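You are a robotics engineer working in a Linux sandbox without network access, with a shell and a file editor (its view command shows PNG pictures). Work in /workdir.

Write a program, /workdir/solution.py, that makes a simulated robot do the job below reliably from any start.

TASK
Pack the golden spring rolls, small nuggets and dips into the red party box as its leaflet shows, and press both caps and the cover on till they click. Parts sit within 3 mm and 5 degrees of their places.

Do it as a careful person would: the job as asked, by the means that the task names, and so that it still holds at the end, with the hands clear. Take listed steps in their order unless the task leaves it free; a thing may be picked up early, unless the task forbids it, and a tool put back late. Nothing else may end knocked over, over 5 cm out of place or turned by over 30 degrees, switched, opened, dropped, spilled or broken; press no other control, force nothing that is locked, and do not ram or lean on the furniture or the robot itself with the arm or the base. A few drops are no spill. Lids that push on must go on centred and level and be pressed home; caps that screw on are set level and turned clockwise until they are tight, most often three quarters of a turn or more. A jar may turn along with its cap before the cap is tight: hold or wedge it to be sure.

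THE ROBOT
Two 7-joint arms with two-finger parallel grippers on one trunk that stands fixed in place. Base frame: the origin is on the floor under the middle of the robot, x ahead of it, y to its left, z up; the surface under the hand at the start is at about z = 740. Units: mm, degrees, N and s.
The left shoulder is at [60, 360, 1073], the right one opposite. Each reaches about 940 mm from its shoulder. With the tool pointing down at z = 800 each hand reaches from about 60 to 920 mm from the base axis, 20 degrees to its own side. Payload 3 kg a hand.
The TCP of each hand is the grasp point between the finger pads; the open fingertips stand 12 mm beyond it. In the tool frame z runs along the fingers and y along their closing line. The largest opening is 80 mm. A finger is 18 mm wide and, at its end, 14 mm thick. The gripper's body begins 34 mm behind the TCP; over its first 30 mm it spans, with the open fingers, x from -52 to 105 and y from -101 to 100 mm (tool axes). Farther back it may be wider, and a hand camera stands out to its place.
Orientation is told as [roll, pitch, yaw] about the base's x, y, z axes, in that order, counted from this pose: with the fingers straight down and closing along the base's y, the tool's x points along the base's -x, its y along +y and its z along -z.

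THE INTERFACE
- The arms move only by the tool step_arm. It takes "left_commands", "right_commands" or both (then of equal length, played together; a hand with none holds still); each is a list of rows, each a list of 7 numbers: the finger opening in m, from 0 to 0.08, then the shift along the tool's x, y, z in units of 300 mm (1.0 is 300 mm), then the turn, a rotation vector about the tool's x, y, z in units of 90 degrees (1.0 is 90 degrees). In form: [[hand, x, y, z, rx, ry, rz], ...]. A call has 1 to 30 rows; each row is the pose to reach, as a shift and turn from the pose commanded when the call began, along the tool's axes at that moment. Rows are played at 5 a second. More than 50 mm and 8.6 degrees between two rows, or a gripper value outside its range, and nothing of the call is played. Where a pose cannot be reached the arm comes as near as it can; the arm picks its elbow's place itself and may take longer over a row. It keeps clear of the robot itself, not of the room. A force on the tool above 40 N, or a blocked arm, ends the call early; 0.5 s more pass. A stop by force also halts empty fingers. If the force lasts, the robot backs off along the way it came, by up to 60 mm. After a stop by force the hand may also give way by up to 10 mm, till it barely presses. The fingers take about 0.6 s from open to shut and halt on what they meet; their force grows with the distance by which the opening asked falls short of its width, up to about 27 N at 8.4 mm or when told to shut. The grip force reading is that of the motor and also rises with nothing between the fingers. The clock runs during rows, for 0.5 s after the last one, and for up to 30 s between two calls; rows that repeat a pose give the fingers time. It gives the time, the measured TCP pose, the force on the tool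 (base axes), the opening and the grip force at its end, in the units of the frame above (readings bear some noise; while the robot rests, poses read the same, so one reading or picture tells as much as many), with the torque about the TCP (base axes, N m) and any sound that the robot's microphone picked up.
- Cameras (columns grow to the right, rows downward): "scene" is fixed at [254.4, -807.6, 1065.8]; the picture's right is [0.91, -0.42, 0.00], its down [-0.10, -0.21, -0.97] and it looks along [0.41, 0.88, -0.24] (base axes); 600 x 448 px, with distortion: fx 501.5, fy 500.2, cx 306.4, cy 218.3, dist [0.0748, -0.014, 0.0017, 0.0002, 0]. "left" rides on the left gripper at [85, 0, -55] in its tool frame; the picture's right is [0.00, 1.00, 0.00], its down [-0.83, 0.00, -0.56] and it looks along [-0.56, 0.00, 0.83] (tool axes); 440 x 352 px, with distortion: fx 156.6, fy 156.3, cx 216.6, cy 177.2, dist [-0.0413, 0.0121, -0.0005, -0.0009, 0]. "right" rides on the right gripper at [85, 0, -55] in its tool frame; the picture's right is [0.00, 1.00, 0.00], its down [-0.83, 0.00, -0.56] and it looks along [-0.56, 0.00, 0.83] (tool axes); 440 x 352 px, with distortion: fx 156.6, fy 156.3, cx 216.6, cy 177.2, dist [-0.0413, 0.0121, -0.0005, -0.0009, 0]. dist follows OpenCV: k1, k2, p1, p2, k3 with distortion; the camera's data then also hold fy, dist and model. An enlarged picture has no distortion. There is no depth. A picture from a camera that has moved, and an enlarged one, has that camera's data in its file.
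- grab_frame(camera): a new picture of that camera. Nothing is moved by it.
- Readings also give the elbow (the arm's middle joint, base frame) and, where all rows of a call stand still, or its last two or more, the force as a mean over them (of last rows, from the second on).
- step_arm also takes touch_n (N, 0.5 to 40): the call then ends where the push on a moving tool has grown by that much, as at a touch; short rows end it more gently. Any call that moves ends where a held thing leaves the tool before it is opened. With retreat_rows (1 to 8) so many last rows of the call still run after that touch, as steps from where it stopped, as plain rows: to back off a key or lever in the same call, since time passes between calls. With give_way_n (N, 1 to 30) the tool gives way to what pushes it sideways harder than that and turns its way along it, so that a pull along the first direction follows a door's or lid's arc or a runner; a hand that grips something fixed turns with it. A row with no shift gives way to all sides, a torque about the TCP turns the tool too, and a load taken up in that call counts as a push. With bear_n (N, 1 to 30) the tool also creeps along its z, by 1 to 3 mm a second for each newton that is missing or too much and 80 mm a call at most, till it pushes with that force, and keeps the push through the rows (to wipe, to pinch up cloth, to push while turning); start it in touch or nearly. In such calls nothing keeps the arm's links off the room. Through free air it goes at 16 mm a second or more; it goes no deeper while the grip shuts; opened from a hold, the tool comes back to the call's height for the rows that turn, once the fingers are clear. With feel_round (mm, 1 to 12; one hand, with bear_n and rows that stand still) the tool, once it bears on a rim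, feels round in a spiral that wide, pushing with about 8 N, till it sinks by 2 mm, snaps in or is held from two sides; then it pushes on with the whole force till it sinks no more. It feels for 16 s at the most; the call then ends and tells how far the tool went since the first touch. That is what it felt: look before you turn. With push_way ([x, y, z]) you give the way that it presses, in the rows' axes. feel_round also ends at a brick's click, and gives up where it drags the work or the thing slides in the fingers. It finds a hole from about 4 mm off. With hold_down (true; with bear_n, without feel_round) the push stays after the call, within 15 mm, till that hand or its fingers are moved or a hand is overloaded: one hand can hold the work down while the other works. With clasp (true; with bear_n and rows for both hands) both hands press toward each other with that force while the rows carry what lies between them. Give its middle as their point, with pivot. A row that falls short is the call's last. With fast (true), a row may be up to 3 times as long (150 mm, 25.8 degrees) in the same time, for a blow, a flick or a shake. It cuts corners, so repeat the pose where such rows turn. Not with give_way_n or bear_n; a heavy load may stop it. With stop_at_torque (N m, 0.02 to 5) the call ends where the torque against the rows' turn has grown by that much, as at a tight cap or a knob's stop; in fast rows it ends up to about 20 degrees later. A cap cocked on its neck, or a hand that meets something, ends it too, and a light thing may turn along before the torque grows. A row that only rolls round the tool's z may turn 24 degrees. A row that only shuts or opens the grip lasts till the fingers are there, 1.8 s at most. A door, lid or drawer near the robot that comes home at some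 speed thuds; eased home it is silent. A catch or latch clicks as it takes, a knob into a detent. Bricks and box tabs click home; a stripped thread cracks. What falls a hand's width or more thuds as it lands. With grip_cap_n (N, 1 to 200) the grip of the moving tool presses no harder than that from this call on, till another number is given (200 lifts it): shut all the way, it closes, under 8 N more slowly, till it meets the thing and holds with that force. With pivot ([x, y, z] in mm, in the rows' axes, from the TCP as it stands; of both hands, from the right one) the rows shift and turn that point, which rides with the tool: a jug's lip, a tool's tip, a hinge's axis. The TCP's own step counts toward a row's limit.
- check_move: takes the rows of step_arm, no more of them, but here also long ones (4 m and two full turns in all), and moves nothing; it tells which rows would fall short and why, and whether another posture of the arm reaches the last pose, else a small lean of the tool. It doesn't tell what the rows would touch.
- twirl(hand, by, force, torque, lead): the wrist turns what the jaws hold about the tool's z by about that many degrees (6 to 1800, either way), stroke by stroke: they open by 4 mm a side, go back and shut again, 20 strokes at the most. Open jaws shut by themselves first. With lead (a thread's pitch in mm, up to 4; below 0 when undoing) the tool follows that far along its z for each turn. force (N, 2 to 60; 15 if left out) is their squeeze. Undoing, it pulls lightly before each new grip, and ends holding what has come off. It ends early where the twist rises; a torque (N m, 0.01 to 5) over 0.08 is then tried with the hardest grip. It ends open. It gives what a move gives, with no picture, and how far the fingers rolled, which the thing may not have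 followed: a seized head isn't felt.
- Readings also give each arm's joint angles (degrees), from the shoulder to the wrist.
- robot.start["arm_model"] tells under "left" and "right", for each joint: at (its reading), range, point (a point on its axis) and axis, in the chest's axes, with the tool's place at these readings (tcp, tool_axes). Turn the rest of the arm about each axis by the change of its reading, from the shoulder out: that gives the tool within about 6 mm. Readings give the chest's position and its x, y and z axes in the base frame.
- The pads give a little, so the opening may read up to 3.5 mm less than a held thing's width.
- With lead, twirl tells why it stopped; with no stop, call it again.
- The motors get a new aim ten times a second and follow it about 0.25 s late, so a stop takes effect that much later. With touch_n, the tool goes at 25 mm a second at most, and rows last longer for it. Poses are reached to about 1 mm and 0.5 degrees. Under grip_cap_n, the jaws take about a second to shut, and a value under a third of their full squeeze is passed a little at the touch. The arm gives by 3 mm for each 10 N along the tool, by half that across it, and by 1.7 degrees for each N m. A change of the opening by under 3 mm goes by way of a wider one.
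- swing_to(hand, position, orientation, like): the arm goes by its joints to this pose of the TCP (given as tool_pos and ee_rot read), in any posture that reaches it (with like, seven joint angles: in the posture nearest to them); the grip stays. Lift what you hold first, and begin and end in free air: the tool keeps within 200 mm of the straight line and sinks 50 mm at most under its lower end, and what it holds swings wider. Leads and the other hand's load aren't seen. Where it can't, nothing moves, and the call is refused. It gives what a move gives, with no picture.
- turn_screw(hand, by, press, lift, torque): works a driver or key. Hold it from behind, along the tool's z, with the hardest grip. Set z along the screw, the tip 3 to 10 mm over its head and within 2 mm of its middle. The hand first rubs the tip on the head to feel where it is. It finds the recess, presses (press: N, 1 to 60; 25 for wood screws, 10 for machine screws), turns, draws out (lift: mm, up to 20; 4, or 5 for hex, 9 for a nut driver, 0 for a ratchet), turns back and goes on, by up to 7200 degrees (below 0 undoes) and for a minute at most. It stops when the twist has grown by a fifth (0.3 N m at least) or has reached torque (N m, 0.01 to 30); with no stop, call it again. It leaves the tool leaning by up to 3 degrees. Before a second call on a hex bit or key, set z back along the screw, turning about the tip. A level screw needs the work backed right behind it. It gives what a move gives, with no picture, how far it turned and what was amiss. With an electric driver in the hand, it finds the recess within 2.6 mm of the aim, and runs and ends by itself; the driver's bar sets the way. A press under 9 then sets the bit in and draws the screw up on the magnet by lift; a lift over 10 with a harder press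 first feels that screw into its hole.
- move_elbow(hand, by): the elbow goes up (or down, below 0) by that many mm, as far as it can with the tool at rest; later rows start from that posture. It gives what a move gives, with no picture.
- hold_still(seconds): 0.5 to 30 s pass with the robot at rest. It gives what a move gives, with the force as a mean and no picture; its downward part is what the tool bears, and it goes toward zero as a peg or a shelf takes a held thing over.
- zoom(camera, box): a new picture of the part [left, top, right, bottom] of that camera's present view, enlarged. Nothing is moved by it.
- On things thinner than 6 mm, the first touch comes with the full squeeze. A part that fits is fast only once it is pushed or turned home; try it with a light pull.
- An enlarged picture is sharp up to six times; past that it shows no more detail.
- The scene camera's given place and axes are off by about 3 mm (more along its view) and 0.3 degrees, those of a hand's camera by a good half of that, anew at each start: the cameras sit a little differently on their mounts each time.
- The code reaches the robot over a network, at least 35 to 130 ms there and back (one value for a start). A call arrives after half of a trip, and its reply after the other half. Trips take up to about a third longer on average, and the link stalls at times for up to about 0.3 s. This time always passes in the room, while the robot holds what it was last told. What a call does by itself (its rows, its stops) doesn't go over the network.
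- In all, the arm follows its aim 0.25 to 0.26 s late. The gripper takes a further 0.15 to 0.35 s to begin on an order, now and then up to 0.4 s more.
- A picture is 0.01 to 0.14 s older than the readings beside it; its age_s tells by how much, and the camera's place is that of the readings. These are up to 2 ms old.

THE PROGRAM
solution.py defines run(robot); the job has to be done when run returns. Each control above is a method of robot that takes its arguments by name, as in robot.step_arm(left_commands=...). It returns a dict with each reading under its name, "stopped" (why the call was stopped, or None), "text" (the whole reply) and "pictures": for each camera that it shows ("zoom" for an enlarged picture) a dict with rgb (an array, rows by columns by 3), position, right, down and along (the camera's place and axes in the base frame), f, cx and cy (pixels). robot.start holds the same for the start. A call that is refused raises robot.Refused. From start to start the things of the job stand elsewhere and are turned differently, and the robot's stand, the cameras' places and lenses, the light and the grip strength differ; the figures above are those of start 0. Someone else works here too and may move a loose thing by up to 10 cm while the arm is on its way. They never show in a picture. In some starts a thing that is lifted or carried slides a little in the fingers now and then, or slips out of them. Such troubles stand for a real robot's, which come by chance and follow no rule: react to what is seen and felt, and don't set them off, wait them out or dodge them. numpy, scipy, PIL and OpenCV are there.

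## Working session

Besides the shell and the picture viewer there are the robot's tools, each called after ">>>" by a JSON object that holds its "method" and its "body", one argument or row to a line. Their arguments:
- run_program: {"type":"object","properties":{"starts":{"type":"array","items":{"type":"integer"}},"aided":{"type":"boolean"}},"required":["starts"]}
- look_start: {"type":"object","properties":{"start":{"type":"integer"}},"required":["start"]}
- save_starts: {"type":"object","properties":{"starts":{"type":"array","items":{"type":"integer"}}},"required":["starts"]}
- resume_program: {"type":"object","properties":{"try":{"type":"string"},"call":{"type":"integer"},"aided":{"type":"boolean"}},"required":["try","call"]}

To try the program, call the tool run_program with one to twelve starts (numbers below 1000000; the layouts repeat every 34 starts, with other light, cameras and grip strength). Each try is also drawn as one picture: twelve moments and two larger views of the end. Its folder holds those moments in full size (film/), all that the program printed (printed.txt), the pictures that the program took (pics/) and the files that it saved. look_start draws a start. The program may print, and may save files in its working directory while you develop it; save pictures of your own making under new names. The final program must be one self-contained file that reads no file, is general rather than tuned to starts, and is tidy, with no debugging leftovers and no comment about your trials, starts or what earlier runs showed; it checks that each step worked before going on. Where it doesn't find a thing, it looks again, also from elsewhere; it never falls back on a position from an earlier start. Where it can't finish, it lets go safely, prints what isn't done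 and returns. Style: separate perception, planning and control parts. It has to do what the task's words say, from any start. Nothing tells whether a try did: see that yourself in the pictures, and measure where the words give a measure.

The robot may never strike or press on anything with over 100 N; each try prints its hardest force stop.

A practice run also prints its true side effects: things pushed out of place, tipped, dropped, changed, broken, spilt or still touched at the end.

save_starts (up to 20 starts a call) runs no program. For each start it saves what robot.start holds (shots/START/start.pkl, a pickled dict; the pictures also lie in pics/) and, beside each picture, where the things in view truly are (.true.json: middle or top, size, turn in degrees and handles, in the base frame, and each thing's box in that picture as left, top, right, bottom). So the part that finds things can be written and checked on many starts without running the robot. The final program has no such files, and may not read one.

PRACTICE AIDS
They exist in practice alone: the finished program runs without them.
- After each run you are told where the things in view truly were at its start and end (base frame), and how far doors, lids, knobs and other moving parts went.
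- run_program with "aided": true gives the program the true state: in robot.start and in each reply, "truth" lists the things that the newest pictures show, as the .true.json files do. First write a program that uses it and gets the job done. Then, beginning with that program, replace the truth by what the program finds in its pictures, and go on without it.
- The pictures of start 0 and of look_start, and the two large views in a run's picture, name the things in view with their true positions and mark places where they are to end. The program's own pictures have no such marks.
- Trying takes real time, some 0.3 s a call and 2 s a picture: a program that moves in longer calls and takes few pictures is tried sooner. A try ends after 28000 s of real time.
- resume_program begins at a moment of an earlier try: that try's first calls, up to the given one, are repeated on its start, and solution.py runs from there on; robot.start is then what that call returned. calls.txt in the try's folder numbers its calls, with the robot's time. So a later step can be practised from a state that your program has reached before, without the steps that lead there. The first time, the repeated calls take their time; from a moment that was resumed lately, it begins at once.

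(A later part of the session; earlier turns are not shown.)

```bash
cd /workdir && cat src/c_parts.py
```

```text
# =====================================================================================
# Perception: the parts
# =====================================================================================
# A part's frame lies in the middle of its underside; the fingers close along its y axis.


def line_edge(start, end, high, channel, pitch=3.0):
    start, end = np.array(start, float), np.array(end, float)
    count = max(2, round(np.linalg.norm(end - start) / pitch))
    each = np.ones((count, 1))
    return Edge(np.linspace(start, end, count), each * unit(end - start), each * high, channel)


def arc_edge(radius, z, channel, towards=(1, 0), half=180.0):
    """An arc about the z axis, `half` degrees to both sides of a direction, with the channel higher inside."""
    angle = np.arctan2(towards[1], towards[0]) + np.radians(np.arange(-half + 2.5, half, 5))
    out = np.stack([np.cos(angle), np.sin(angle), 0 * angle], 1)
    return Edge(radius * out + (0, 0, z), np.cross((0, 0, 1), out), -out, channel)


def silhouette(outline, profile, eye):
    """Where a body ends as seen from the eye, from its widest outline and its (inset, height) profile."""
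    inset, height = np.array(profile, float).T
    options = outline.points[:, None] + inset[:, None] * outline.high[:, None] + height[:, None] * (0, 0, 1)
    rays = options - eye
    widest = ((rays * outline.high[:, None]).sum(-1) / np.minimum(rays[..., 2], -1)).argmax(1)
    return outline._replace(points=options[np.arange(len(options)), widest])


def rounded(depth, height, power=2.0):
    """Profile of a side that is rounded over its whole height."""
    level = np.sin(np.radians(np.linspace(-90, 90, 19)))
    return np.stack([depth * (1 - (1 - abs(level) ** power) ** (1 / power)), height * (1 + level) / 2], 1)


def sides(half_x, half_y, z, channel, corner, pitch=3.0, inward=True):
    """The two long and the two short sides of a rectangle, without its corners."""
    x, y, sign = half_x - corner, half_y - corner, -1 if inward else 1
    return ([line_edge((-x, s * half_y, z), (x, s * half_y, z), (0, sign * s, 0), channel, pitch) for s in (-1, 1)]
            + [line_edge((s * half_x, -y, z), (s * half_x, y, z), (sign * s, 0, 0), channel, pitch) for s in (-1, 1)])


def box_edges(eye):
    """The rim's inner edge, from the black inside to the red rim."""
    return sides(150, 85, 52, "red", 10, inward=False)


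def divider_edges(eye, channel):
    """The top's long edges, against the background or the divider's own face, and its ends."""
    faces = [line_edge((-79, s * 1.8, 44), (79, s * 1.8, 44), (0, -s, 0), "green" if s * eye[1] > 4 else channel)
             for s in (-1, 1)]
    corners = [(0, 3), (0, 41), (0.4, 42.5), (1.5, 43.6), (3, 44)]
    ends = [line_edge((s * 84.5, -0.9, 0), (s * 84.5, 0.9, 0), (-s, 0, 0), channel, 0.3) for s in (-1, 1)]
    return faces + [silhouette(end, corners, eye) for end in ends]


def plate_edges(eye):
    """The outline of a divider that has fallen over, seen from either of its faces."""
    edges = sides(84.5, 22, 0, "gilt", 5)
    for edge in edges:
        rim_shows = (eye - edge.points[0]) @ edge.high[0] < 0
        edge.points[:, 2] = 0.0 if rim_shows == (eye[2] > 0) else 3.5
    return edges


def rack_edges(eye, channel):
    """The rods, and the tops of the toothed plates that they join."""
    edges = []
    for s in (-1, 1):
        for x in (-70.3, 0, 70.3):
            for first, last in ((-52, -31), (-21, 21), (31, 52)):
                rod = line_edge((x + 1.25 * s, first, 1), (x + 1.25 * s, last, 1), (-s, 0, 0), channel, 2.0)
                edges.append(silhouette(rod, rounded(1.25, 2.5), eye))
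        for y, inward in ((28.2, -s), (23.8, s)):
            top = line_edge((-77, s * y, 0), (77, s * y, 0), (0, inward, 0), channel, 2.0)
            top.points[:, 2] = np.interp(abs(wrap(top.points[:, 0], 38)), [2, 10], [18, 8])
            edges.append(top)
    return edges


def on_wood_or_black(edges_of, channel):
    """A part's edge models for the table, where a hue sets it off, and for the box, where brightness does."""
    return partial(edges_of, channel=channel), partial(edges_of, channel="green")


# The six cuts of nugget and the four folds of roll: tenths of a mm from the middle to the outline, every
# 15 degrees. The rolls' outlines are shortened 3.5 times.
NUGGET_CUTS = (
    "239 249 248 229 231 201 175 189 215 222 234 237 246 231 197 191 205 197 191 171 195 216 215 245",
    "243 243 251 236 223 200 170 188 172 210 254 244 252 246 247 247 208 184 191 195 191 188 218 262",
    "263 245 251 254 242 200 181 157 182 216 222 215 248 241 224 197 190 202 199 207 228 241 226 209",
    "260 246 247 243 205 179 176 190 216 225 255 241 240 220 210 203 195 186 185 176 212 227 230 238",
    "237 245 252 243 253 191 187 202 229 257 248 229 226 256 197 180 165 187 205 208 201 205 256 252",
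    "266 263 242 196 162 176 181 216 215 215 214 254 236 243 242 238 221 204 179 175 179 216 212 218",
)
ROLL_FOLDS = (
    "147 152 165 192 179 158 144 157 171 190 163 151 146 148 160 194 170 153 143 145 171 193 162 149",
    "137 142 157 183 165 140 138 139 177 181 158 144 137 139 154 186 159 144 133 148 161 185 154 140",
    "141 147 164 190 178 156 150 152 168 187 164 147 141 145 162 191 181 152 151 147 168 190 162 145",
    "135 140 156 186 159 153 144 144 170 184 155 139 135 141 157 182 163 143 136 147 167 184 158 141",
)


def food_edges(radii, turn, stretch, height):
    """Edge model of a fried piece with this outline, as it lies or turned by half a turn."""
    angle = np.arange(0, 360, 15)
    corners = np.array(radii.split(), float) / 10 * np.exp(1j * np.radians(angle + turn))
    dense = np.interp(np.arange(0, 360, 3), angle, corners, period=360)
    points = np.stack([stretch * dense.real, dense.imag, 0 * dense.real], 1)
    along = unit(np.roll(points, -3, 0) - np.roll(points, 3, 0))
    outline = Edge(points, along, np.cross((0, 0, 1), along) * (stretch ** -0.5, 1, 1), "warm")
    return lambda eye: [silhouette(outline, rounded(12, height, 2.4), eye)]


def food_shapes(outlines, stretch, height):
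    return tuple(food_edges(radii, turn, stretch, height) for radii in outlines for turn in (0, 180))


def cup_edges(eye):
    """Both edges of the white rim."""
    inner = arc_edge(23.5, 32, "blue")
    return [arc_edge(25.25, 32, "blue"), inner._replace(high=-inner.high)]


def cap_edges(eye):
    """The top's edge: against the background, and against the cap's own skirt where that shows."""
    skirt = np.degrees(np.arccos(min(28.2 / max(np.hypot(*eye[:2]), 1), 1)))
    return [arc_edge(28.2, 10, "leafy", -eye, 180 - skirt), arc_edge(28.2, 10, "green", eye, 0.8 * skirt)]


def cover_edges(eye):
    """Both edges of the top of the red frame."""
    return sides(157, 92, 10.2, "ruddy", 14) + sides(148, 83, 10.2, "ruddy", 10, inward=False)


def frame(half_x, half_y, outer, inner):
    """Stamp test for the band that lies between two distances from a rectangle's outline."""
    return lambda x, y: (np.maximum(x - half_x, y - half_y) <= outer) & (np.maximum(x - half_x, y - half_y) > inner)


def oval(half_x, half_y, outer, inner):
    def inside(x, y, margin):
        return np.hypot(x / (half_x + margin), y / (half_y + margin)) <= 1
    return lambda x, y: inside(x, y, outer) & ~(inside(x, y, inner) & (inner > 0))


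def rack_wires(x, y, half):
    return ((abs(y - 26) <= half) & (x < 78)) | ((np.minimum(x, abs(x - 70)) <= half) & (y < 54))


# size: length, width, height. shapes: the edge models that a part of this kind may have. proof: the share of a
# model's edges that must be found. rest: how far over the table such a part is laid out.
# For the search: the colour, the height at which it shows, stamps of where it must and must not show,
# the map's grain, the turn after which the part looks alike (0 if round) and the least score of a find.
Part = namedtuple("Part", "name size shapes proof rest colour face on off grain period likeness")

BOX = Part("box", (340, 176, 52), (box_edges,), 0.6, 0,
           "is black", 52, frame(150, 85, 0, -9), frame(150, 85, 9, 0), 3.0, 180, 0.35)
DIVIDER = Part("divider", (169, 3.5, 44), on_wood_or_black(divider_edges, "gilt"), 0.6, 6,
               "is gold", 44, frame(84, 1.7, 0, -9), frame(84, 1.7, 8, 2.5), 1.5, 180, 0.35)
FALLEN = Part("fallen divider", (169, 44, 3.5), (plate_edges,), 0.65, 25,
              "is gold", 1.75, frame(84, 22, 0, -30), frame(84, 22, 12, 2), 3.0, 180, 0.25)
RACK = Part("rack", (156, 109, 18), on_wood_or_black(rack_edges, "pale"), 0.6, 0,
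            "is steel", 9, lambda x, y: rack_wires(x, y, 2), lambda x, y: rack_wires(x, y, 12) & ~rack_wires(x, y, 6),
            1.5, 180, 0.25)
ROLL = Part("roll", (100, 29, 23), food_shapes(ROLL_FOLDS, 3.5, 23), 0.7, 4,
            "is food", 13, frame(49, 13, 0, -20), frame(49, 13, 9, 3), 2.0, 180, 0.5)
NUGGET = Part("nugget", (50, 39, 21), food_shapes(NUGGET_CUTS, 1, 21), 0.62, 4,
              "is food", 12, oval(24, 19, 0, 0), oval(24, 19, 9, 3), 1.5, 180, 0.55)
MUSTARD = Part("mustard dip", (50, 50, 32), (cup_edges,), 0.7, 0,
               "is mustard", 27, oval(21, 21, 0, 0), oval(21, 21, 11, 3), 1.5, 0, 0.4)
CHILI = MUSTARD._replace(name="chili dip", colour="is chili")
CAP = Part("cap", (56, 56, 10), (cap_edges,), 0.7, 0,
           "is green", 8, oval(27, 27, 0, 0), oval(27, 27, 10, 4), 1.5, 0, 0.55)
COVER = Part("cover", (350, 184, 34), (cover_edges,), 0.6, 0,
             "is red", 11, frame(157, 92, 0, -9),
             lambda x, y: frame(157, 92, 12, 4)(x, y) | frame(157, 92, -13, -21)(x, y), 3.0, 180, 0.35)


def measure(views, part, guess, sigma=(10, 10, 0, 0, 0, 10), span=(4, 4, 0, 0, 0, 3), shapes=None, tolerance=0.8):
    """Fits a part near a guessed pose; gives the fit and the shape that suits best."""
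    if span is not None:
        span = np.array(span) * (1, 1, 1, 1, 1, (part.period > 0) * max(250 / part.size[0], 1))
    sigma = np.array(sigma) * (1, 1, 1, 1, 1, part.period > 0)
    fits = [(fit_edges(views, shape, guess, sigma, span, tolerance), shape) for shape in shapes or part.shapes]
    return max(fits, key=lambda pair: pair[0].support)


def stood_up(way):
    """A divider's own frame within that of the fallen divider, with one or the other long edge on top."""
    return pose(0, 22 * way, 1.75) @ twist([0, 0, 0, 90 * way, 0, 0])


def measure_fallen(views, guess):
    """Fits a divider that may lie or lean anyhow; its frame is turned so that its z points upward."""
    plate = search_in_space(views, FALLEN, guess, (20, 20, 15, 40, 15, 15))
    if plate[2, 2] < 0:
        plate = plate @ twist([0, 0, 3.5, 180, 0, 0])
    fit, _ = measure(views, FALLEN, plate, (5, 5, 5, 5, 5, 5), None, tolerance=1.5)
    if abs(fit.pose[2, 1]) < 0.9:
        return fit
    upright = stood_up(-np.sign(fit.pose[2, 1]))
    by_its_top, _ = measure(views, DIVIDER, fit.pose @ upright, (3, 3, 3, 0, 2, 2), None)
    return fit._replace(pose=by_its_top.pose @ inv(upright))


def stands(plate):
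    """Whether a divider, given in its frame as a fallen one, stands upright and low, as in a slot."""
    return abs(plate[2, 1]) > np.cos(np.radians(6)) and plate[2, 3] < TABLE + 31


def footing(part, height):
    """The level at which a part stands, from its measured height: as laid out, on the table, or on the tray."""
    level = TABLE + min((part.rest, 0, 4), key=lambda level: abs(height - TABLE - level) - (level == part.rest))
    return level if height < level + 5 else height


def ring_end(view, box):
    """Positive if the cup rings lie toward the box's x, negative if they lie the other way."""
    def contrast(x):
        total = 0.0
        for y in (-42.5, 42.5):
            ring = [view.sample("green", view.project(apply(box @ pose(x, y), arc_edge(radius, 10, "").points)))
                    for radius in (15, 21, 23, 25, 27, 29)]
            total += np.median(ring[0] / np.min(ring[1:], 0))
        return total
    return contrast(118) - contrast(-118)
```

```bash
cd /workdir && cat src/e_plan.py src/f_hand.py
```

```text
# =====================================================================================
# Planning
# =====================================================================================

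SHOULDER = {"left": np.array([60, 360, 1073.0]), "right": np.array([60, -360, 1073.0])}
OTHER = {"left": "right", "right": "left"}
WRIST = {"left": -45.0, "right": 45.0}  # the hand's heading, counted from the arm's, in the middle of its range
PARKED = {"left": tool_at(430, 450, 1000), "right": tool_at(430, -450, 1000)}
POSTURE = [-13, -24, 0, 154, 0, 49, -13]  # the joints of a parked arm with its elbow up
RIM = TABLE + 52
CLEAR = 860.0  # at this height of the TCP, whatever is held passes over the box
BACK = 872.0  # beyond this, a hand that grasps would brush the leaflet
WORKTOP = (np.array([695.0, 100.0]), np.array([325.0, 540.0]))  # middle and half size of the area that is searched
STATIONS = ((530, -250), (780, -250), (780, 100), (530, 100), (530, 440), (780, 440))  # from where it is surveyed

# height: of the TCP over the part's underside. opening: on the way in. force: the squeeze. width: the gap when held.
# let_go: the opening that frees it. stance: the opening at which the fingertips stand on it, if it can be slid.
Grip = namedtuple("Grip", "height opening force width let_go stance")
GRIPS = {
    DIVIDER: Grip(41, 14, 20, 3.5, 14, None),
    FALLEN: Grip(10, 58, 15, 44, 60, None),
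    RACK: Grip(19, 66, 15, 55.9, 59.5, 38),
    ROLL: Grip(20, 34, 8, 27.7, 33, 0),
    NUGGET: Grip(19.5, 50, 8, 37.6, 46, 0),
    MUSTARD: Grip(36, 62, 8, 49.7, 53.2, 40),
    CHILI: Grip(36, 62, 8, 49.7, 53.2, 40),
    CAP: Grip(16, 68, 15, 55.8, 59.2, 0),
    COVER: Grip(29, 30, 25, 13.7, 30, None),
}
FOOD, LIDS = (ROLL, NUGGET), (CAP, COVER)
TAPS = [(0, 0)] + [tap for d in (1.8, 3.6) for tap in ((d, 0), (-d, 0), (0, d), (0, -d))]  # tried where a part catches

# The leaflet's steps, in the box's frame: x runs toward the end with the cup rings, z counts from the table.
# A round part's turn only sets the way that the fingers come in. drop: how far over its place a part is let go,
# where the fingers have no room beside it.
Place = namedtuple("Place", "part x y z yaw drop", defaults=[0.0])
LEAFLET = (
    [Place(DIVIDER, x, 0, 4, 90) for x in (82, -32)]
    + [Place(RACK, -91.9, 0, 4, 90)]
    + [Place(ROLL, -91.9, y, 11.5, 0, drop) for y, drop in ((57, 34), (19, 16), (-19, 16), (-57, 34))]
    + [Place(NUGGET, x, y, 4, 90, 37) for y in (56.7, 0, -56.7) for x in (-2.6, 52.6)]
    + [Place(MUSTARD, 116.9, 42.5, 4, 146, 7), Place(CHILI, 116.9, -42.5, 4, 214, 7)]
    + [Place(CAP, 116.9, 42.5, 30, 146), Place(CAP, 116.9, -42.5, 30, 214)]
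    + [Place(COVER, 0, 0, 44, 0)]
)


def seat_of(place, box):
    return box @ pose(place.x, place.y, place.z, place.yaw)


def misfit(offset):
    """How far a part is off its place, as a share of the 3 mm and 5 degrees that are allowed."""
    return max(np.hypot(*offset[:2, 3]) / 3, abs(yaw_of(offset)) / 5)


def bearing(side, point):
    """Heading from a shoulder to a point."""
    return float(np.degrees(np.arctan2(point[1] - SHOULDER[side][1], point[0] - SHOULDER[side][0])))


def winding(side, tool):
    """How far the last joint is turned from its middle at a tool pose; it can go 164 degrees either way."""
    return wrap(yaw_of(tool) - bearing(side, tool[:3, 3]) - WRIST[side])


def stretch(side, tool):
    """Distance from the shoulder to the wrist at a tool pose."""
    axis = tool[:3, 2]
    flange = tool[:3, 3] - 207 * axis - SHOULDER[side]
    along = flange @ axis
    return float(np.hypot(along, np.linalg.norm(flange - along * axis) - 88))


def swivel(side, tool, elbow):
    """How far the elbow is swung out from its highest place, about the line from the shoulder to the wrist."""
    line = tool[:3, 3] - 207 * tool[:3, 2] - SHOULDER[side]
    bent, upright = unit(np.cross(line, [elbow - SHOULDER[side], (0, 0, 1)]))
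    return float(np.degrees(np.arccos(np.clip(bent @ upright, -1, 1))))


def slack(side, tool):
    """How far the arm is from full stretch at a tool pose; below 0 where it cannot take the pose."""
    return -999.0 if abs(winding(side, tool)) > 157 else 712 - stretch(side, tool)


def route(side, start, goal):
    """Waypoints of a straight way, on which the hand turns the way round that its last joint allows."""
    def state(tool):
        lean = untwist(inv(pose(*tool[:3, 3], yaw_of(tool))) @ tool @ DOWN)[3:]
        return np.r_[tool[:3, 3], bearing(side, tool[:3, 3]) + WRIST[side] + winding(side, tool), lean]

    def within_reach(tool):
        inward = unit(SHOULDER[side][:2] - tool[:2, 3])
        while stretch(side, tool) > longest:
            tool = shifted(tool, *inward)
        return tool

    a, b = state(start), state(goal)
    longest = max(700.0, stretch(side, start), stretch(side, goal)) + 0.1
    count = int(max(np.linalg.norm((b - a)[:3]) / 39, np.linalg.norm((b - a)[3:]) / 7.5)) + 1
    return [within_reach(pose(*s[:4]) @ twist([0, 0, 0, *s[4:]]) @ DOWN) for s in np.linspace(a, b, count + 1)[1:]]


def sight(point, heading, distance, slant, pitch):
    """Tool pose that puts the camera at a distance from a point, `slant` degrees behind its vertical."""
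    eye = apply(pose(*point, heading), distance * np.array([-np.sin(np.radians(slant)), 0, np.cos(np.radians(slant))]))
    tool = tool_at(0, 0, 0, heading, pitch)
    return shifted(tool, *(eye - apply(tool, MOUNT[:3, 3])))


def plan_look(point, distance, favourite, heading=0.0):
    """The hand and the tool pose for as steep a view of a point as can be had."""
    for scale, (slant, pitch) in product((1, 1.5), ((0, 20), (8, 10), (18, 0), (28, 0), (38, -10), (48, -15))):
        tool = sight(point, heading, scale * distance / np.cos(np.radians(slant)), slant, pitch)
        for side in sorted(SHOULDER, key=lambda side: side != favourite):
            if slack(side, tool) > 12 and overhang(tool) < 800:
                return side, tool
    return None


def plan_calibration(side, box):
    """Tool poses from which the box shows at different headings, distances and slants."""
    way = 1 if side == "right" else -1
    tools = [tool_at(*apply(box, (x, y, z)), heading, pitch) for x, y, z, heading, pitch in
             ((0, 0, 260, 0, 15), (0, 10, 130, 0, 15), (0, -20, 150, 0, -15), (20, 0, 190, -70 * way, 15),
              (20, 0, 190, 90 * way, 15), (200 * way, 0, 260, 0, 0))]
    return [tool for tool in tools if slack(side, tool) > 5]


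def overhang(tool):
    """How far the hand's body stands out toward the back of the table, where the leaflet leans."""
    corners = apply(tool, [(-52, -45, -34), (-52, 45, -34), (0, -101, -34), (0, 101, -34), (105, 0, -34)])
    return (corners[:, 0] - 0.58 * (corners[:, 2] - TABLE)).max()


Transfer = namedtuple("Transfer", "side source grasp goal")


def plan_transfer(part, source, goal, lean=0.0, failed=()):
    """The hand and the grasp, in the part's frame, that take a part from one pose to another most easily.

    A round part may be grasped from any side; the tool poses of failed grasps are avoided. A leaning grasp
    reaches farther; it keeps the part's heading.
    """
    turns = [(0, flip) for flip in (0, 180)]
    if not part.period:
        turns = [(yaw - flip - yaw_of(source), flip) for yaw in range(-180, 180, 10) for flip in (0, 180)]
    options = []
    for side in SHOULDER:
        for turn, flip in turns:
            start, grasp = source @ pose(yaw=turn), tool_at(0, 0, GRIPS[part].height + lean / 10, flip, lean)
            end = pose(*goal[:3, 3], yaw_of(start)) if lean else goal
            tools = [start @ grasp, end @ grasp]
            room = min(slack(side, shifted(tool, dz=dz)) for tool in tools for dz in (0, 60))
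            first, last = (winding(side, tool) + WRIST[side] for tool in tools)
            ease = min(room, 40) - 0.05 * (abs(first) + abs(last - first)) - 2 * max(overhang(tools[0]) - 800, 0)
            tried = sum(apart(tool, tools[0]) < 10 and abs(wrap(yaw_of(tool) - yaw_of(tools[0]), 180)) < 25
                        for tool in failed)
            if room > 2:
                options.append(((room if lean else ease) - 50 * tried, Transfer(side, start, grasp, end)))
    return max(options, key=lambda option: option[0])[1] if options else None


def plan_fetch(part, source, goal, failed):
    """A transfer with a leaning grasp, for a part that lies too far off for an upright one."""
    leans = (10, 15, 20, 25, 30) if source[0, 3] < BACK - 22 else (30,) if source[0, 3] < BACK else ()
    return next(filter(None, (plan_transfer(part, source, goal, lean, failed) for lean in leans)), None)


Rescue = namedtuple("Rescue", "side part source grasp")


def plan_rescue(plate, failed):
    """The hand and the grasp for a fallen divider: by its faces if it is still upright, else across one end."""
    holds = [(DIVIDER, stood_up(way), 0) for way in (1, -1)] + [(FALLEN, np.eye(4), along) for along in (62, 52)]
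    options = []
    for side, (part, turn, along), flip in product(SHOULDER, holds, (0, 180)):
        source, grasp = plate @ turn @ pose(yaw=flip), tool_at(along, 0, GRIPS[part].height, 180)
        tool = source @ grasp
        room = min(slack(side, shifted(tool, dz=dz)) for dz in (0, 60))
        tried = sum(apart(other, tool) < 6 for other in failed)
        if room > 2 and tried < 2 and tool[2, 2] < -0.75 and abs(tool[2, 1]) < 0.4 and tool[2, 0] > -0.35:
            options.append((min(room, 40) + tool[2, 3] + along - 50 * tried, Rescue(side, part, source, grasp)))
    return max(options, key=lambda option: option[0])[1] if options else None


def plan_handover(giver, offset):
    """Where the giving hand offers a fallen divider; then, in that hand's frame, the divider and the other hand.

    The divider points away from the robot and each hand leans to its own side, so that their bodies stay apart.
    """
    way = 1 if giver == "left" else -1
    offer = pose(560, 0, 960) @ twist([0, 0, 0, -45 * way, 0, 0]) @ inv(offset)
    divider = offset @ stood_up(way)
    return offer, divider, divider @ tool_at(inv(offset)[0, 3] - 112, 0, GRIPS[DIVIDER].height)


Stroke = namedtuple("Stroke", "side start goal opening")


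def plan_draw(part, where):
    """A stroke of the leaning fingertips that draws a part from the back of the table toward a shoulder."""
    side = min(SHOULDER, key=lambda side: np.linalg.norm(where[:2, 3] - SHOULDER[side][:2]))
    facing = pose(*where[:3, 3], bearing(side, where[:3, 3]) + 180)
    stance = GRIPS[part].stance or 0
    start = facing @ tool_at(0 if stance else 0.4 * part.size[1], 0, part.size[2] + 15, 0, 40)
    return Stroke(side, start, shifted(start, *facing[:2, 0] * max(where[0, 3] - BACK + 10, 20)), stance)


def plan_nudge(part, start, goal):
    """A stroke of the upright fingertips that slides a part from one pose to another."""
    stance = GRIPS[part].stance
    touches = [tool_at(0, 0, part.size[2] + TIP, flip + (0 if stance else 90)) for flip in (0, 180)]
    strokes = [Stroke(side, start @ touch, goal @ touch, stance) for side in SHOULDER for touch in touches]
    return max(strokes, key=lambda s: min(slack(s.side, s.start), 40) - 0.05 * abs(winding(s.side, s.start)))


# =====================================================================================
# Control: one arm
# =====================================================================================


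class Unfinished(Exception):
    """A step that could not be done."""


class Hand:
    """One arm with its gripper and camera."""

    def __init__(self, robot, side):
        self.robot, self.side = robot, side
        self.read(robot.start)
        self.aim = self.pose  # the commanded pose, from which a call's rows count
        self.opening = min(self.gap, 80.0)
        self.clicks = 0
        self.mount = MOUNT
        self.lens = robot.grab_frame(camera=side)["pictures"][side]
        self.balance = white_balance(self.lens["rgb"])

    def read(self, reply):
        self.pose = np.eye(4)
        self.pose[:3, :3] = Rotation.from_euler("xyz", reply[self.side + "_ee_rot"], degrees=True).as_matrix()
        self.pose = shifted(self.pose @ DOWN, *reply[self.side + "_tool_pos"])
        self.gap = reply[self.side + "_finger_gap"]
        self.force = np.array(reply[self.side + "_force"])
        self.askew = (swivel(self.side, self.pose, reply[self.side + "_elbow"]) > 25
                      or abs(reply[self.side + "_joint angles"][2]) > 70)

    def row(self, goal):
        step = untwist(inv(self.aim) @ goal)
        return [self.opening / 1000, *(step[:3] / 300).tolist(), *(step[3:] / 90).tolist()]

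    def play(self, path, **options):
        """Plays up to 30 poses; tells whether the arm went through to the last one."""
        reply = self.robot.step_arm(**{self.side + "_commands": [self.row(p) for p in path]}, **options)
        self.read(reply)
        self.clicks += any(line.startswith("heard") and "snap" in line for line in reply["text"].splitlines())
        short = "out of reach" in reply["text"] and abs(untwist(inv(self.pose) @ path[-1])).max() > 2
        through = not reply["stopped"] and not short
        self.aim = path[-1] if through and "bear_n" not in options else self.pose
        return through

    def move(self, *goals, step=40.0, opening=None, rest=1, **options):
        """Goes through the goals in straight lines, at most `step` mm a row; tells whether it got there."""
        if opening is not None:
            self.opening = float(np.clip(opening, 0, 80))
        path, here = [], self.aim
        for goal in goals:
            change = untwist(inv(here) @ goal)
            count = int(max(np.linalg.norm(change[:3]) / step, np.linalg.norm(change[3:]) / 8.0)) + 1
            path += [here @ twist(change * k / count) for k in range(1, count + 1)]
            here = goal
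        path += [here] * rest
        while path:
            turns = [np.linalg.norm(untwist(inv(self.aim) @ p)[3:]) for p in path[:30]]
            size = next((k for k, turn in enumerate(turns) if turn > 165), len(turns))
            if not self.play(path[:size], **options):
                return False
            path = path[size:]
        return True

    def travel(self, goal, **options):
        """Goes to a pose by way of a height at which nothing stands."""
        start, end = raised(self.aim, CLEAR), raised(goal, CLEAR)
        return self.move(start, *route(self.side, start, end), goal, rest=2, **options)

    def park(self):
        """Draws the hand back from the table and sets the elbow up, which wanders as the arm works."""
        parked = PARKED[self.side]
        if apart(self.pose, parked) < 20 and not self.askew:
            return
        if not any(self.travel(parked) or apart(self.pose, parked) < 100 for _ in range(2)):
            raise Unfinished("the %s hand could not be drawn back" % self.side)
        self.read(self.robot.swing_to(hand=self.side, position=parked[:3, 3].tolist(), orientation=[0, 0, 0],
                                      like=POSTURE))
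        self.aim = self.pose

    def rise(self):
        """Goes straight up, gently at first."""
        self.move(shifted(self.aim, dz=24), step=8, rest=0)
        self.move(raised(self.aim, CLEAR), rest=0)

    def settle(self, goal, within=0.45):
        """Takes out what is left of the arm's error at a goal in free air."""
        for _ in range(4):
            error = untwist(inv(self.pose) @ goal)
            if np.linalg.norm(error[:2]) < within and abs(error[2]) < 2 * within and np.linalg.norm(error[3:]) < 0.4:
                break
            self.aim = goal @ twist(-0.8 * error)
            self.move(goal)

    def descend(self, goal, height, beyond=0.0, touch=3.0, **options):
        """Comes straight down on a goal from a height over it, till it touches; gives how far short it ended."""
        above = shifted(goal, dz=height)
        if not self.move(raised(self.aim, above[2, 3]), above, rest=2, **options):
            return np.inf
        self.settle(above)
        if self.move(shifted(goal, dz=-beyond), step=3, touch_n=touch) and not beyond:
            self.settle(goal)
        log('  descend', untwist(inv(goal) @ self.pose), self.force)  # DEV
        return self.pose[2, 3] - goal[2, 3]

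    def press(self, clicks, limit):
        """Presses down, a little harder each time, till a further click is heard; tells whether one was."""
        for _ in range(20):
            if self.clicks > clicks or abs(self.force[2]) > limit:
                break
            self.move(shifted(self.aim, dz=-1.0), rest=2)
            log('    press', self.pose[:3, 3], self.force)  # DEV
        return self.clicks > clicks

    def wipe(self, goal):
        """Goes level to a goal while the fingertips bear lightly on what is under them; gives the height there."""
        step = max(apart(self.aim, goal) / 20, 1)
        self.move(at_height(goal, self.aim[2, 3]), step=step, rest=4, bear_n=4, push_way=(-self.aim[2, :3]).tolist())
        return self.pose[2, 3]

    def fingers(self, opening, **options):
        if not self.move(opening=opening, rest=4, **options):
            self.move(rest=4)

    def grip(self, grip):
        """Shuts the fingers; tells whether they stand as far apart as the part is wide."""
        self.fingers(0, grip_cap_n=grip.force)
        log('  gap', self.gap, self.force)  # DEV
        return abs(self.gap - grip.width) < min(3.5, 0.6 * grip.width)

    def look(self, at=None, zoom=1.0):
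        """A picture, enlarged about a point if one is given."""
        if at is None:
            picture = self.robot.grab_frame(camera=self.side)["pictures"][self.side]
        else:
            whole = View(self.lens, self.pose, self.mount, self.gap, self.balance)
            size = np.array(whole.rgb.shape[1::-1])
            middle = np.clip(whole.project(at), size / zoom / 2, size - size / zoom / 2)
            box = np.round(np.r_[middle - size / zoom / 2, middle + size / zoom / 2]).astype(int).tolist()
            picture = self.robot.zoom(camera=self.side, box=box)["pictures"]["zoom"]
        return View(picture, self.pose, self.mount, self.gap, self.balance)

    def look_over(self, point, radius):
        """A picture that takes in a circle about a point."""
        zoom = np.linalg.norm(apply(self.pose, self.mount[:3, 3]) - point) / radius * 1.12
        return self.look(point, min(zoom, 5.0)) if zoom > 1.15 else self.look()
```

```bash
cd /workdir && cat src/g_scout.py src/h_pack.py
```

```text
# =====================================================================================
# Control: looking for things
# =====================================================================================

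Piece = namedtuple("Piece", "part pose shape view")


class Scout:
    """Moves the hands' cameras to find and measure things, and keeps track of the box."""

    def __init__(self, robot):
        self.hands = {side: Hand(robot, side) for side in SHOULDER}
        self.hand = self.hands["right"]
        self.overview, self.surveys = [], 0
        self.leads = {}  # for each kind of part, the poses at which one may lie
        self.missed = {}  # for each kind of part, where one was last missed
        self.box = None
        self.packed = []

    def use(self, side):
        """Gives the table to one hand and parks the other."""
        self.hands[OTHER[side]].park()
        self.hand = self.hands[side]
        if self.hand.askew:
            log('  ASKEW', side)  # DEV
            self.hand.park()
        return self.hand

    def face(self, point, distance, heading=0.0):
        """Brings a camera over a point; tells whether one could be brought there."""
        plan = plan_look(point, distance, self.hand.side, heading)
        return plan is not None and self.use(plan[0]).travel(plan[1], opening=80)

    def survey(self):
        """Takes pictures of the whole worktop, each time from other places."""
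        DEV['tag'] = 'survey'; log('SURVEY')  # DEV
        dx, dy = ((0, 0), (35, -60), (-35, 60))[self.surveys % 3]
        self.overview, self.leads = [], {}
        self.surveys += 1
        for x, y in STATIONS:
            point = np.array([x + dx, y + dy, TABLE + 10])
            self.hand = self.hands["right" if y < 0 else "left"]
            if self.face(point, 290):
                self.overview.append(self.hand.look_over(point, 200))

    def find_box(self):
        for _ in range(3):
            self.survey()
            for sighting in search(self.overview, BOX, TABLE, *WORKTOP, 2):
                self.face(sighting.pose[:3, 3], 300)
                DEV['tag'] = 'box'  # DEV
                view = self.hand.look()
                fit, _ = measure([view], BOX, sighting.pose, (10, 10, 8, 0, 0, 10), (12, 12, 0, 0, 0, 4), tolerance=2.0)
                log('box', sighting.score, p4(fit.pose), fit.support, ring_end(view, fit.pose))  # DEV
                if fit.support > 0.75:
                    self.box = at_height(fit.pose, TABLE) @ pose(yaw=180 * (ring_end(view, fit.pose) < 0))
                    return
        raise Unfinished("the box was not found")

    def calibrate(self, side):
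        """Finds how a hand's camera is mounted, from pictures of the box."""
        for _ in range(3):
            hand, views = self.use(side), []
            DEV['tag'] = 'cal'  # DEV
            for tool in plan_calibration(side, self.box):
                if hand.travel(tool, opening=80):
                    views.append(hand.look())
            if len(views) > 2:
                mount, fit = calibrate(views, self.box)
                log('mount', side, len(views), untwist(inv(MOUNT) @ mount), p4(fit.pose), fit.support)  # DEV
                if fit.support > 0.7:
                    hand.mount, self.box = mount, at_height(fit.pose, TABLE)
                    return
            self.find_box()
        raise Unfinished("the %s camera could not be calibrated" % side)

    def see_box(self):
        """Tells whether the box's pose is sure: a clear view measures it anew, a partial one can only confirm it."""
        view = self.hand.look()
        near, _ = measure([view], BOX, self.box, (3, 3, 0, 0, 0, 1.5), None)
        wide, _ = measure([view], BOX, self.box, (20, 20, 0, 0, 0, 8), (14, 14, 0, 0, 0, 5))
        fit = wide if wide.support > near.support + 0.05 else near
        log('  box', view.name, p4(inv(self.box) @ fit.pose), '%.2f %.2f' % (near.support, wide.support), fit.spread[[0, 1, 5]] * 10, versus(BOX, fit.pose))  # DEV
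        if fit.support > 0.7 and fit.spread[:2].max() < 0.15:
            self.box = fit.pose
            return True
        return fit.support > 0.55 and apart(fit.pose, self.box) < 2.5

    def follow_box(self):
        """Finds the box again from high above, with whatever the hand holds."""
        for heading in (0, 40, -40):
            self.hand.travel(sight(self.box[:3, 3], heading, 330, 8, 10))
            view = self.hand.look()
            for sighting in search([view], BOX, TABLE, self.box[:2, 3], np.array([130, 130])) + [Sighting(0, self.box)]:
                turn = 180 * (abs(wrap(yaw_of(sighting.pose) - yaw_of(self.box))) > 90)
                fit, _ = measure([view], BOX, sighting.pose @ pose(yaw=turn), span=(8, 8, 0, 0, 0, 3))
                log('  follow box', view.name, p4(inv(self.box) @ fit.pose), '%.2f' % fit.support, fit.spread[[0, 1, 5]] * 10, versus(BOX, fit.pose))  # DEV
                if fit.support > BOX.proof and fit.spread[:2].max() < 0.2:
                    self.box = fit.pose
                    return
        raise Unfinished("the box was lost from sight")

    def in_box(self, where):
        return (abs(apply(inv(self.box), where[:3, 3])[:2]) < (150, 85)).all()

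    def is_packed(self, part, where):
        """Whether what looks like a part at this pose is something that has been packed already."""
        for place in self.packed:
            x, y, _ = abs(apply(inv(seat_of(place, self.box)), where[:3, 3]))
            if x < (part.size[0] / 2 if place.part is part else 12) and y < 12:
                return True
        return False

    def look_closely(self, part, guess):
        """The part that lies near a guessed pose, or None."""
        middle, span = guess[:3, 3] + (0, 0, part.face), 25.0
        if not self.face(middle, 150 + part.size[0] / 3):
            return None
        DEV['tag'] = 'close ' + part.name  # DEV
        view = self.hand.look_over(middle, part.size[0] / 2 + span)
        for sighting in search([view], part, guess[2, 3], guess[:2, 3], np.array([span, span]), 2):
            fit, shape = measure([view], part, sighting.pose, (10, 10, 3, 0, 0, 10))
            log('  close', part.name, view.name, '%.2f' % sighting.score, p4(fit.pose), '%.2f' % fit.support, part.shapes.index(shape), versus(part, fit.pose))  # DEV
            if fit.support > part.proof and not self.is_packed(part, fit.pose):
                return Piece(part, fit.pose, shape, view)
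        return None

    def look_around(self, part, where):
        """Looks for a part that has moved, near a pose, and puts what may be it first among the leads."""
        self.missed[part] = where
        if self.face(np.r_[where[:2, 3], TABLE], 260):
            DEV['tag'] = 'around ' + part.name  # DEV
            found = search([self.hand.look()], part, TABLE + part.rest, where[:2, 3], np.array([130, 130]), 6)
            found = sorted((sighting.pose for sighting in found), key=partial(apart, where))
            log('  around', part.name, [p4(f)[:2].tolist() for f in found])  # DEV
            self.leads[part] = found + self.leads.get(part, [])

    def find(self, part):
        """A part of this kind that is not packed yet."""
        for attempt in range(4):
            if attempt:
                self.survey()
                self.follow_box()
            if part not in self.leads:
                found = search(self.overview, part, TABLE + part.rest, *WORKTOP, 8)
                self.leads[part] = sorted((sighting.pose for sighting in found), key=self.in_box)
                log('sightings', part.name, [(round(float(s.score), 2), *p4(s.pose)[[0, 1]].tolist()) for s in found])  # DEV
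            while self.leads[part]:
                guess = self.leads[part].pop(0)
                piece = None if self.is_packed(part, guess) else self.look_closely(part, guess)
                if piece:
                    return piece
        raise Unfinished("no %s was found" % part.name)

    def find_fallen(self):
        """The pose of a divider that has fallen over near where one was missed, or None."""
        if DIVIDER not in self.missed:
            return None
        middle = np.r_[self.missed.pop(DIVIDER)[:2, 3], TABLE + FALLEN.rest]
        DEV['tag'] = 'fallen'  # DEV
        views = [self.hand.look() for step in ((-60, 0, 0), (40, 90, 0), (40, -90, 0)) if self.face(middle + step, 240)]
        sightings = [s for view in views for s in search([view], FALLEN, middle[2], middle[:2], np.array([150, 150]), 2)]
        fits = [measure_fallen(views, sighting.pose) for sighting in sightings]
        for s, f in zip(sightings, fits): log('  fallen', '%.2f' % s.score, p4(f.pose), f.pose[2, :3] * 100, '%.2f' % f.support, f.spread * 10, stands(f.pose))  # DEV
        log('  truth', [(t['centre'], t['yaw'], t['tilt']) for t in truths('divider') if 'stand' not in t['name']])  # DEV
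        fits = [fit for fit in fits if fit.support > FALLEN.proof and fit.spread.max() < 0.8 and not stands(fit.pose)]
        return max(fits, key=lambda fit: fit.support).pose if fits and len(views) > 1 else None

    def confirm(self, piece):
        """Measures a part once more from where the hand is; gives its pose, or None if it is no longer there."""
        part, shapes, level = piece.part, [piece.shape], (3, 3, 0, 0, 0, 3)
        DEV['tag'] = 'over ' + part.name  # DEV
        views = [self.hand.look_over(piece.pose[:3, 3] + (0, 0, part.face), part.size[0] / 2 + 15), piece.view]
        fit, _ = measure(views, part, piece.pose, (3, 3, 3, 0, 0, 3), None, shapes)
        log('  over z', '%.1f' % fit.pose[2, 3], '%.2f' % fit.spread[2])  # DEV
        fit, _ = measure(views, part, at_height(fit.pose, footing(part, fit.pose[2, 3])), level, None, shapes)
        alone, _ = measure(views[:1], part, fit.pose, level, None, shapes)
        log('  over', views[0].name, p4(fit.pose), '%.2f' % fit.support, versus(part, fit.pose), 'alone %.2f' % alone.support, p4(inv(fit.pose) @ alone.pose))  # DEV
        return fit.pose if alone.support > 0.75 * part.proof and apart(alone.pose, fit.pose) < 2.5 else None

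    def see_cup(self, seat):
        """A cap's seat, moved to where the cup is seen to stand, or None if no cup shows there."""
        view = self.hand.look_over(seat[:3, 3], 45)
        fit, _ = measure([view], MUSTARD, at_height(seat, TABLE + 4), span=(8, 8, 0, 0, 0, 0))
        log('  cup', view.name, p4(inv(seat) @ fit.pose), '%.2f' % fit.support)  # DEV
        return at_height(fit.pose, seat[2, 3]) if fit.support > 0.6 else None

    def inspect(self, place):
        """How the part at a place is set off from it, or None if none is seen there."""
        part = place.part
        DEV['tag'] = 'check ' + part.name  # DEV
        aside = 80 if part is DIVIDER else 0  # from there, a divider that is stuck high seems to stand off its slot
        for heading in (0, 45, -45):
            if not self.face(apply(seat_of(place, self.box), (0, aside, part.face)), 200, heading):
                continue
            if not self.see_box() and part is not COVER:
                self.follow_box()
                continue
            seat = seat_of(place, self.box)
            view = self.hand.look_over(apply(seat, (0, 0, part.face)), part.size[0] / 2 + 20)
            sightings = search([view], part, seat[2, 3], seat[:2, 3], np.array([16, 16]))
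            guesses = [seat] + [sighting.pose for sighting in sightings]
            fit = max((measure([view], part, guess, span=(6, 6, 0, 0, 0, 4))[0] for guess in guesses),
                      key=lambda fit: fit.support)
            offset = inv(seat) @ fit.pose
            log('  CHECK', view.name, p4(offset), '%.2f' % fit.support, len(sightings), versus(part, seat, True))  # DEV
            if fit.support > 0.75 * part.proof:
                return pose(*offset[:2, 3], 0, wrap(yaw_of(offset), part.period) if part.period else 0)
        return None


# =====================================================================================
# Control: packing
# =====================================================================================

Hold = namedtuple("Hold", "hand part source offset")  # offset: the part's pose in the tool's frame


class Packer:
    """Takes the parts to their places, one by one, and checks each of them there."""

    def __init__(self, robot):
        self.scout = Scout(robot)
        self.hold = None
        self.vacant = []  # where on the tray food has been taken from
        self.failed = []  # tool poses of grasps that took nothing
        self.flaws = {}  # for a packed place, what is still amiss there

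    def holding(self):
        """Whether a part is still between the fingers; one that has slipped out is given up."""
        if self.hold is not None and self.hold.hand.gap < 0.6 * GRIPS[self.hold.part].width:
            log('  LOST', self.hold.hand.gap, p4(self.hold.hand.pose))  # DEV
            self.hold = None
        return self.hold is not None

    def clicks(self):
        return sum(hand.clicks for hand in self.scout.hands.values())

    def seize(self, part, source, grasp):
        """Comes down on a part, grips it and lifts it; tells whether it is in the hand."""
        hand, grip, tool = self.scout.hand, GRIPS[part], source @ grasp
        short = hand.descend(tool, max(RIM + TIP + 8 - tool[2, 3], 22), opening=grip.opening)
        if short < 3:
            if hand.grip(grip):
                self.hold = Hold(hand, part, source, inv(shifted(tool, dz=short)) @ source)
                hand.rise()
                return self.holding()
            hand.fingers(grip.opening)
        log('  PICK FAILED', untwist(inv(tool) @ hand.pose), hand.force)  # DEV
        self.failed.append(tool)
        hand.rise()
        return False

    def pick(self, piece, plan):
        """Measures a part once more from over it and takes it up; tells whether it is in the hand."""
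        part, hand = piece.part, self.scout.use(plan.side)
        over = plan.source @ plan.grasp @ pose(z=-60 - part.size[0] / 6)
        source = self.scout.confirm(piece) if hand.travel(over, opening=80) else None
        if source is None:
            return False
        return self.seize(part, source if part.period else pose(*source[:3, 3], yaw_of(plan.source)), plan.grasp)

    def hand_over(self, seat):
        """Passes a divider that is held across one end to the other hand, which takes it by its faces."""
        giver, taker = self.hold.hand, self.scout.hands[OTHER[self.hold.hand.side]]
        offer, divider, grasp = plan_handover(giver.side, self.hold.offset)
        if giver.travel(offer) and self.holding():
            divider, tool = giver.pose @ divider, giver.pose @ grasp
            if taker.travel(tool @ pose(z=-70), opening=30) and taker.move(tool, step=4, touch_n=3):
                taker.settle(tool)
                log('  handover', untwist(inv(tool) @ taker.pose), taker.force, giver.force)  # DEV
                if taker.grip(GRIPS[DIVIDER]):
                    self.hold = Hold(taker, DIVIDER, seat, inv(tool) @ divider)
            log('  handed', self.hold.hand.side, untwist(inv(tool) @ taker.pose), taker.force, giver.force)  # DEV
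            idle = giver if self.hold.hand is taker else taker
            idle.fingers(GRIPS[FALLEN].let_go)
            idle.move(idle.aim @ pose(z=-80), step=10)
            idle.park()
        if self.holding():
            self.scout.hand = self.hold.hand
            if self.hold.part is FALLEN:
                self.set_down(self.hold.source)

    def rescue(self, plate, seat):
        """Takes up a fallen divider; tells whether it is in a hand and can be set in its slot."""
        plan = plan_rescue(plate, self.failed)
        if plan is None:
            raise Unfinished("a divider has fallen where it cannot be grasped")
        log('  RESCUE', plan.side, plan.part.name, p4(plan.source @ plan.grasp))  # DEV
        over = shifted(plan.source @ plan.grasp, dz=60)
        if self.scout.use(plan.side).travel(over, opening=80) and self.seize(plan.part, plan.source, plan.grasp):
            if plan.part is FALLEN:
                self.hand_over(seat)
        if not self.holding():
            self.scout.look_around(DIVIDER, plate)
        return self.holding()

    def lower(self, seat, entry, drop=0.0):
        """Brings the held part down on a seat, or to `drop` over it; gives how far short it ended."""
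        tool = shifted(seat, dz=drop) @ inv(self.hold.offset)
        return self.hold.hand.descend(tool, entry - drop - seat[2, 3], 0 if drop else 4)

    def let_go(self):
        hand, part, self.hold = self.hold.hand, self.hold.part, None
        hand.fingers(GRIPS[part].let_go)
        log('  let go', hand.gap, hand.force)  # DEV
        hand.rise()

    def set_down(self, where):
        """Stands the held part down outside the box."""
        self.hold.hand.travel(at_height(where @ inv(self.hold.offset), CLEAR))
        if self.holding():
            self.lower(where, where[2, 3] + 25)
            self.let_go()

    def drag(self, stroke, back=None):
        """Sets the fingertips on a part and slides it along under them; tells whether it lay flat.

        A roll that stands high has turned on its side: it is rolled along `back` instead, unless that lifts it more.
        """
        hand, flat = self.scout.use(stroke.side), False
        level = stroke.start[2, 3] + 1.5
        if hand.travel(shifted(stroke.start, dz=15), opening=stroke.opening):
            if -4 < hand.descend(stroke.start, 15, 6, touch=2) < 10:
                first = hand.wipe(stroke.start)
                flat = back is None or first < level
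                log('  drag start', untwist(inv(stroke.start) @ hand.pose), hand.force)  # DEV
                for goal in [stroke.goal] if flat else [shifted(stroke.start, *back * d) for d in range(2, 16, 2)]:
                    if not level < hand.wipe(goal) < first + 0.8:
                        break
                    log('  ROLL BACK', untwist(inv(stroke.start) @ hand.pose), hand.force)  # DEV
                log('  drag end', untwist(inv(stroke.goal) @ hand.pose), hand.force)  # DEV
        hand.rise()
        return flat

    def bring_near(self, piece):
        """Moves a part that lies too far off for an upright grasp nearer; gives the pose where it should be then."""
        part = piece.part
        if self.vacant and part is not COVER:
            spot = self.vacant[0] if part in FOOD else pose(*np.median(self.vacant, 0)[:3, 3])
            plan = plan_fetch(part, piece.pose, spot, self.failed)
            if plan:
                log('  fetch', plan.side, p4(plan.source), p4(plan.goal), untwist(plan.grasp @ DOWN))  # DEV
                if self.pick(piece, plan):
                    self.set_down(plan.goal)
                return self.scout.hand.pose
        stroke = plan_draw(part, piece.pose)
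        log('  draw', stroke.side, p4(stroke.start), p4(stroke.goal), slack(stroke.side, stroke.start))  # DEV
        self.drag(stroke)
        return stroke.goal

    def take(self, place):
        """Finds a part for a place and takes it up; tells whether it is in the hand."""
        plate = self.scout.find_fallen() if place.part is DIVIDER else None
        if plate is not None:
            return self.rescue(plate, seat_of(place, self.scout.box))
        piece = self.scout.find(place.part)
        plan = plan_transfer(place.part, piece.pose, seat_of(place, self.scout.box), failed=self.failed)
        log('plan', plan and (plan.side, p4(plan.source @ plan.grasp), p4(plan.goal @ plan.grasp)))  # DEV
        if plan and self.pick(piece, plan):
            return True
        self.scout.look_around(place.part, piece.pose if plan else self.bring_near(piece))
        return False

    def approach(self, place):
        """Brings the held part over its place; gives its seat as seen from there, or None."""
        scout, part = self.scout, place.part
        DEV['tag'] = 'hover ' + part.name  # DEV
        for from_afar in (part is COVER, True):  # from close by, the cover hides the box
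            if from_afar:
                scout.follow_box()
            seat = seat_of(place, scout.box)
            arrived = self.holding() and self.hold.hand.travel(at_height(seat @ inv(self.hold.offset), CLEAR))
            if not self.holding():
                return None
            if arrived and part is CAP:
                seat = scout.see_cup(seat)
                if seat is not None:
                    return seat
            elif arrived and (from_afar or scout.see_box()):
                log('  held', versus(part, self.hold.hand.pose @ self.hold.offset))  # DEV
                return seat_of(place, scout.box)
        return None

    def insert(self, seat, drop):
        """Lowers the held part into its seat, feeling about where it catches; tells whether it got home."""
        hand, part = self.hold.hand, self.hold.part
        for tap in TAPS:
            clicks = hand.clicks
            short = self.lower(seat @ pose(*tap), RIM + 9, drop)
            if not self.holding():
                return False
            if part in LIDS and short < 12:
                hand.press(clicks, 15)
                short = (hand.pose @ self.hold.offset)[2, 3] - seat[2, 3]
            if hand.clicks > clicks or short < (2 if part in LIDS else 7):
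                return True
            log('  CAUGHT', tap, short)  # DEV
        return False

    def put(self, place):
        """Sets the held part in its place, or else back where it was; tells whether it came down at its place."""
        hand, source = self.hold.hand, self.hold.source
        seat = self.approach(place)
        if seat is not None and self.insert(seat, place.drop):
            self.let_go()
            if place.part in FOOD:
                self.vacant.append(source)
            return True
        log('  PUT FAILED', self.holding(), p4(hand.pose))  # DEV
        if self.holding():
            self.set_down(source)
        elif apart(hand.pose, seat_of(place, self.scout.box)) < 20:
            return True
        self.scout.look_around(place.part, hand.pose)
        return False

    def align(self, place, flat=True):
        """Checks the part at a place and slides it true; tells whether it is there.

        A part that is not known to lie flat is felt as well.
        """
        offset, way = self.scout.inspect(place), 0
        for _ in range(5 if GRIPS[place.part].stance is not None else 0):
            if offset is None or (flat and misfit(offset) < 0.5):
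                break
            seat, way = seat_of(place, self.scout.box), -way or np.copysign(1, offset[1, 3])
            log('  NUDGE', p4(offset))  # DEV
            stroke = plan_nudge(place.part, seat @ offset, seat)
            flat = self.drag(stroke, way * seat[:2, 1] if place.part is ROLL else None)
            offset = self.scout.inspect(place)
        if offset is None or (place.part is DIVIDER and misfit(offset) > 1):
            self.scout.look_around(place.part, seat_of(place, self.scout.box))
            return False
        self.flaws.pop(place, None)
        if misfit(offset) > 0.9:
            self.flaws[place] = "lies %.1f mm and %.0f degrees off" % (np.hypot(*offset[:2, 3]), abs(yaw_of(offset)))
        elif not flat:
            self.flaws[place] = "does not lie flat"
        return True

    def press_home(self, place):
        """Presses with the fingertips on a lid that lies in its place but has not clicked."""
        seat = seat_of(place, self.scout.box)
        stroke = plan_nudge(place.part, seat, seat)
        hand, clicks = self.scout.use(stroke.side), self.clicks()
        log('  PRESS HOME')  # DEV
        if hand.travel(shifted(stroke.start, dz=20), opening=0):
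            own = hand.clicks
            if hand.descend(stroke.start, 20, 4) < 12:
                hand.press(own, 30)
        hand.rise()
        if self.clicks() == clicks:
            raise Unfinished("the %s did not click" % place.part.name)

    def pack(self, place):
        log('==', place.part.name, place[1:])  # DEV
        for _ in range(10):
            clicks = self.clicks()
            if not (self.take(place) and self.put(place)):
                continue
            if self.align(place, flat=place.part is not ROLL) or (place.part in LIDS and self.clicks() > clicks):
                if place.part in LIDS and self.clicks() == clicks:
                    self.press_home(place)
                self.scout.packed.append(place)
                return
        raise Unfinished("a %s could not be set in its place" % place.part.name)

    def review(self):
        """Checks once more what later parts may have pushed aside."""
        log('== review')  # DEV
        for place in [place for place in self.scout.packed if place.part in (*FOOD, CAP)]:
            if not self.align(place) and place.part is not CAP:
                self.scout.packed.remove(place)
                self.pack(place)

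    def work(self):
        self.scout.find_box()
        for side in ("right", "left"):
            self.scout.calibrate(side)
        for place in LEAFLET:
            if dev_skip(place): continue  # DEV
            if place.part is COVER:
                self.review()
            self.pack(place)

    def stand_back(self):
        """Sets down what is still held and takes both hands away."""
        if self.holding():
            self.set_down(self.hold.source)
        for hand in self.scout.hands.values():
            hand.park()

    def report(self):
        for place in LEAFLET:
            flaw = self.flaws.get(place) if place in self.scout.packed else "is not packed"
            if flaw:
                print("Not done: the %s at (%.0f, %.0f) in the box %s." % (place.part.name, place.x, place.y, flaw))


def run(robot):
    robot = Spy(robot)  # DEV
    packer = Packer(robot)
    for stage in (packer.work, packer.stand_back):
        try:
            stage()
        except (Unfinished, robot.Refused) as trouble:
            print("Stopped:", trouble)
    packer.report()
```

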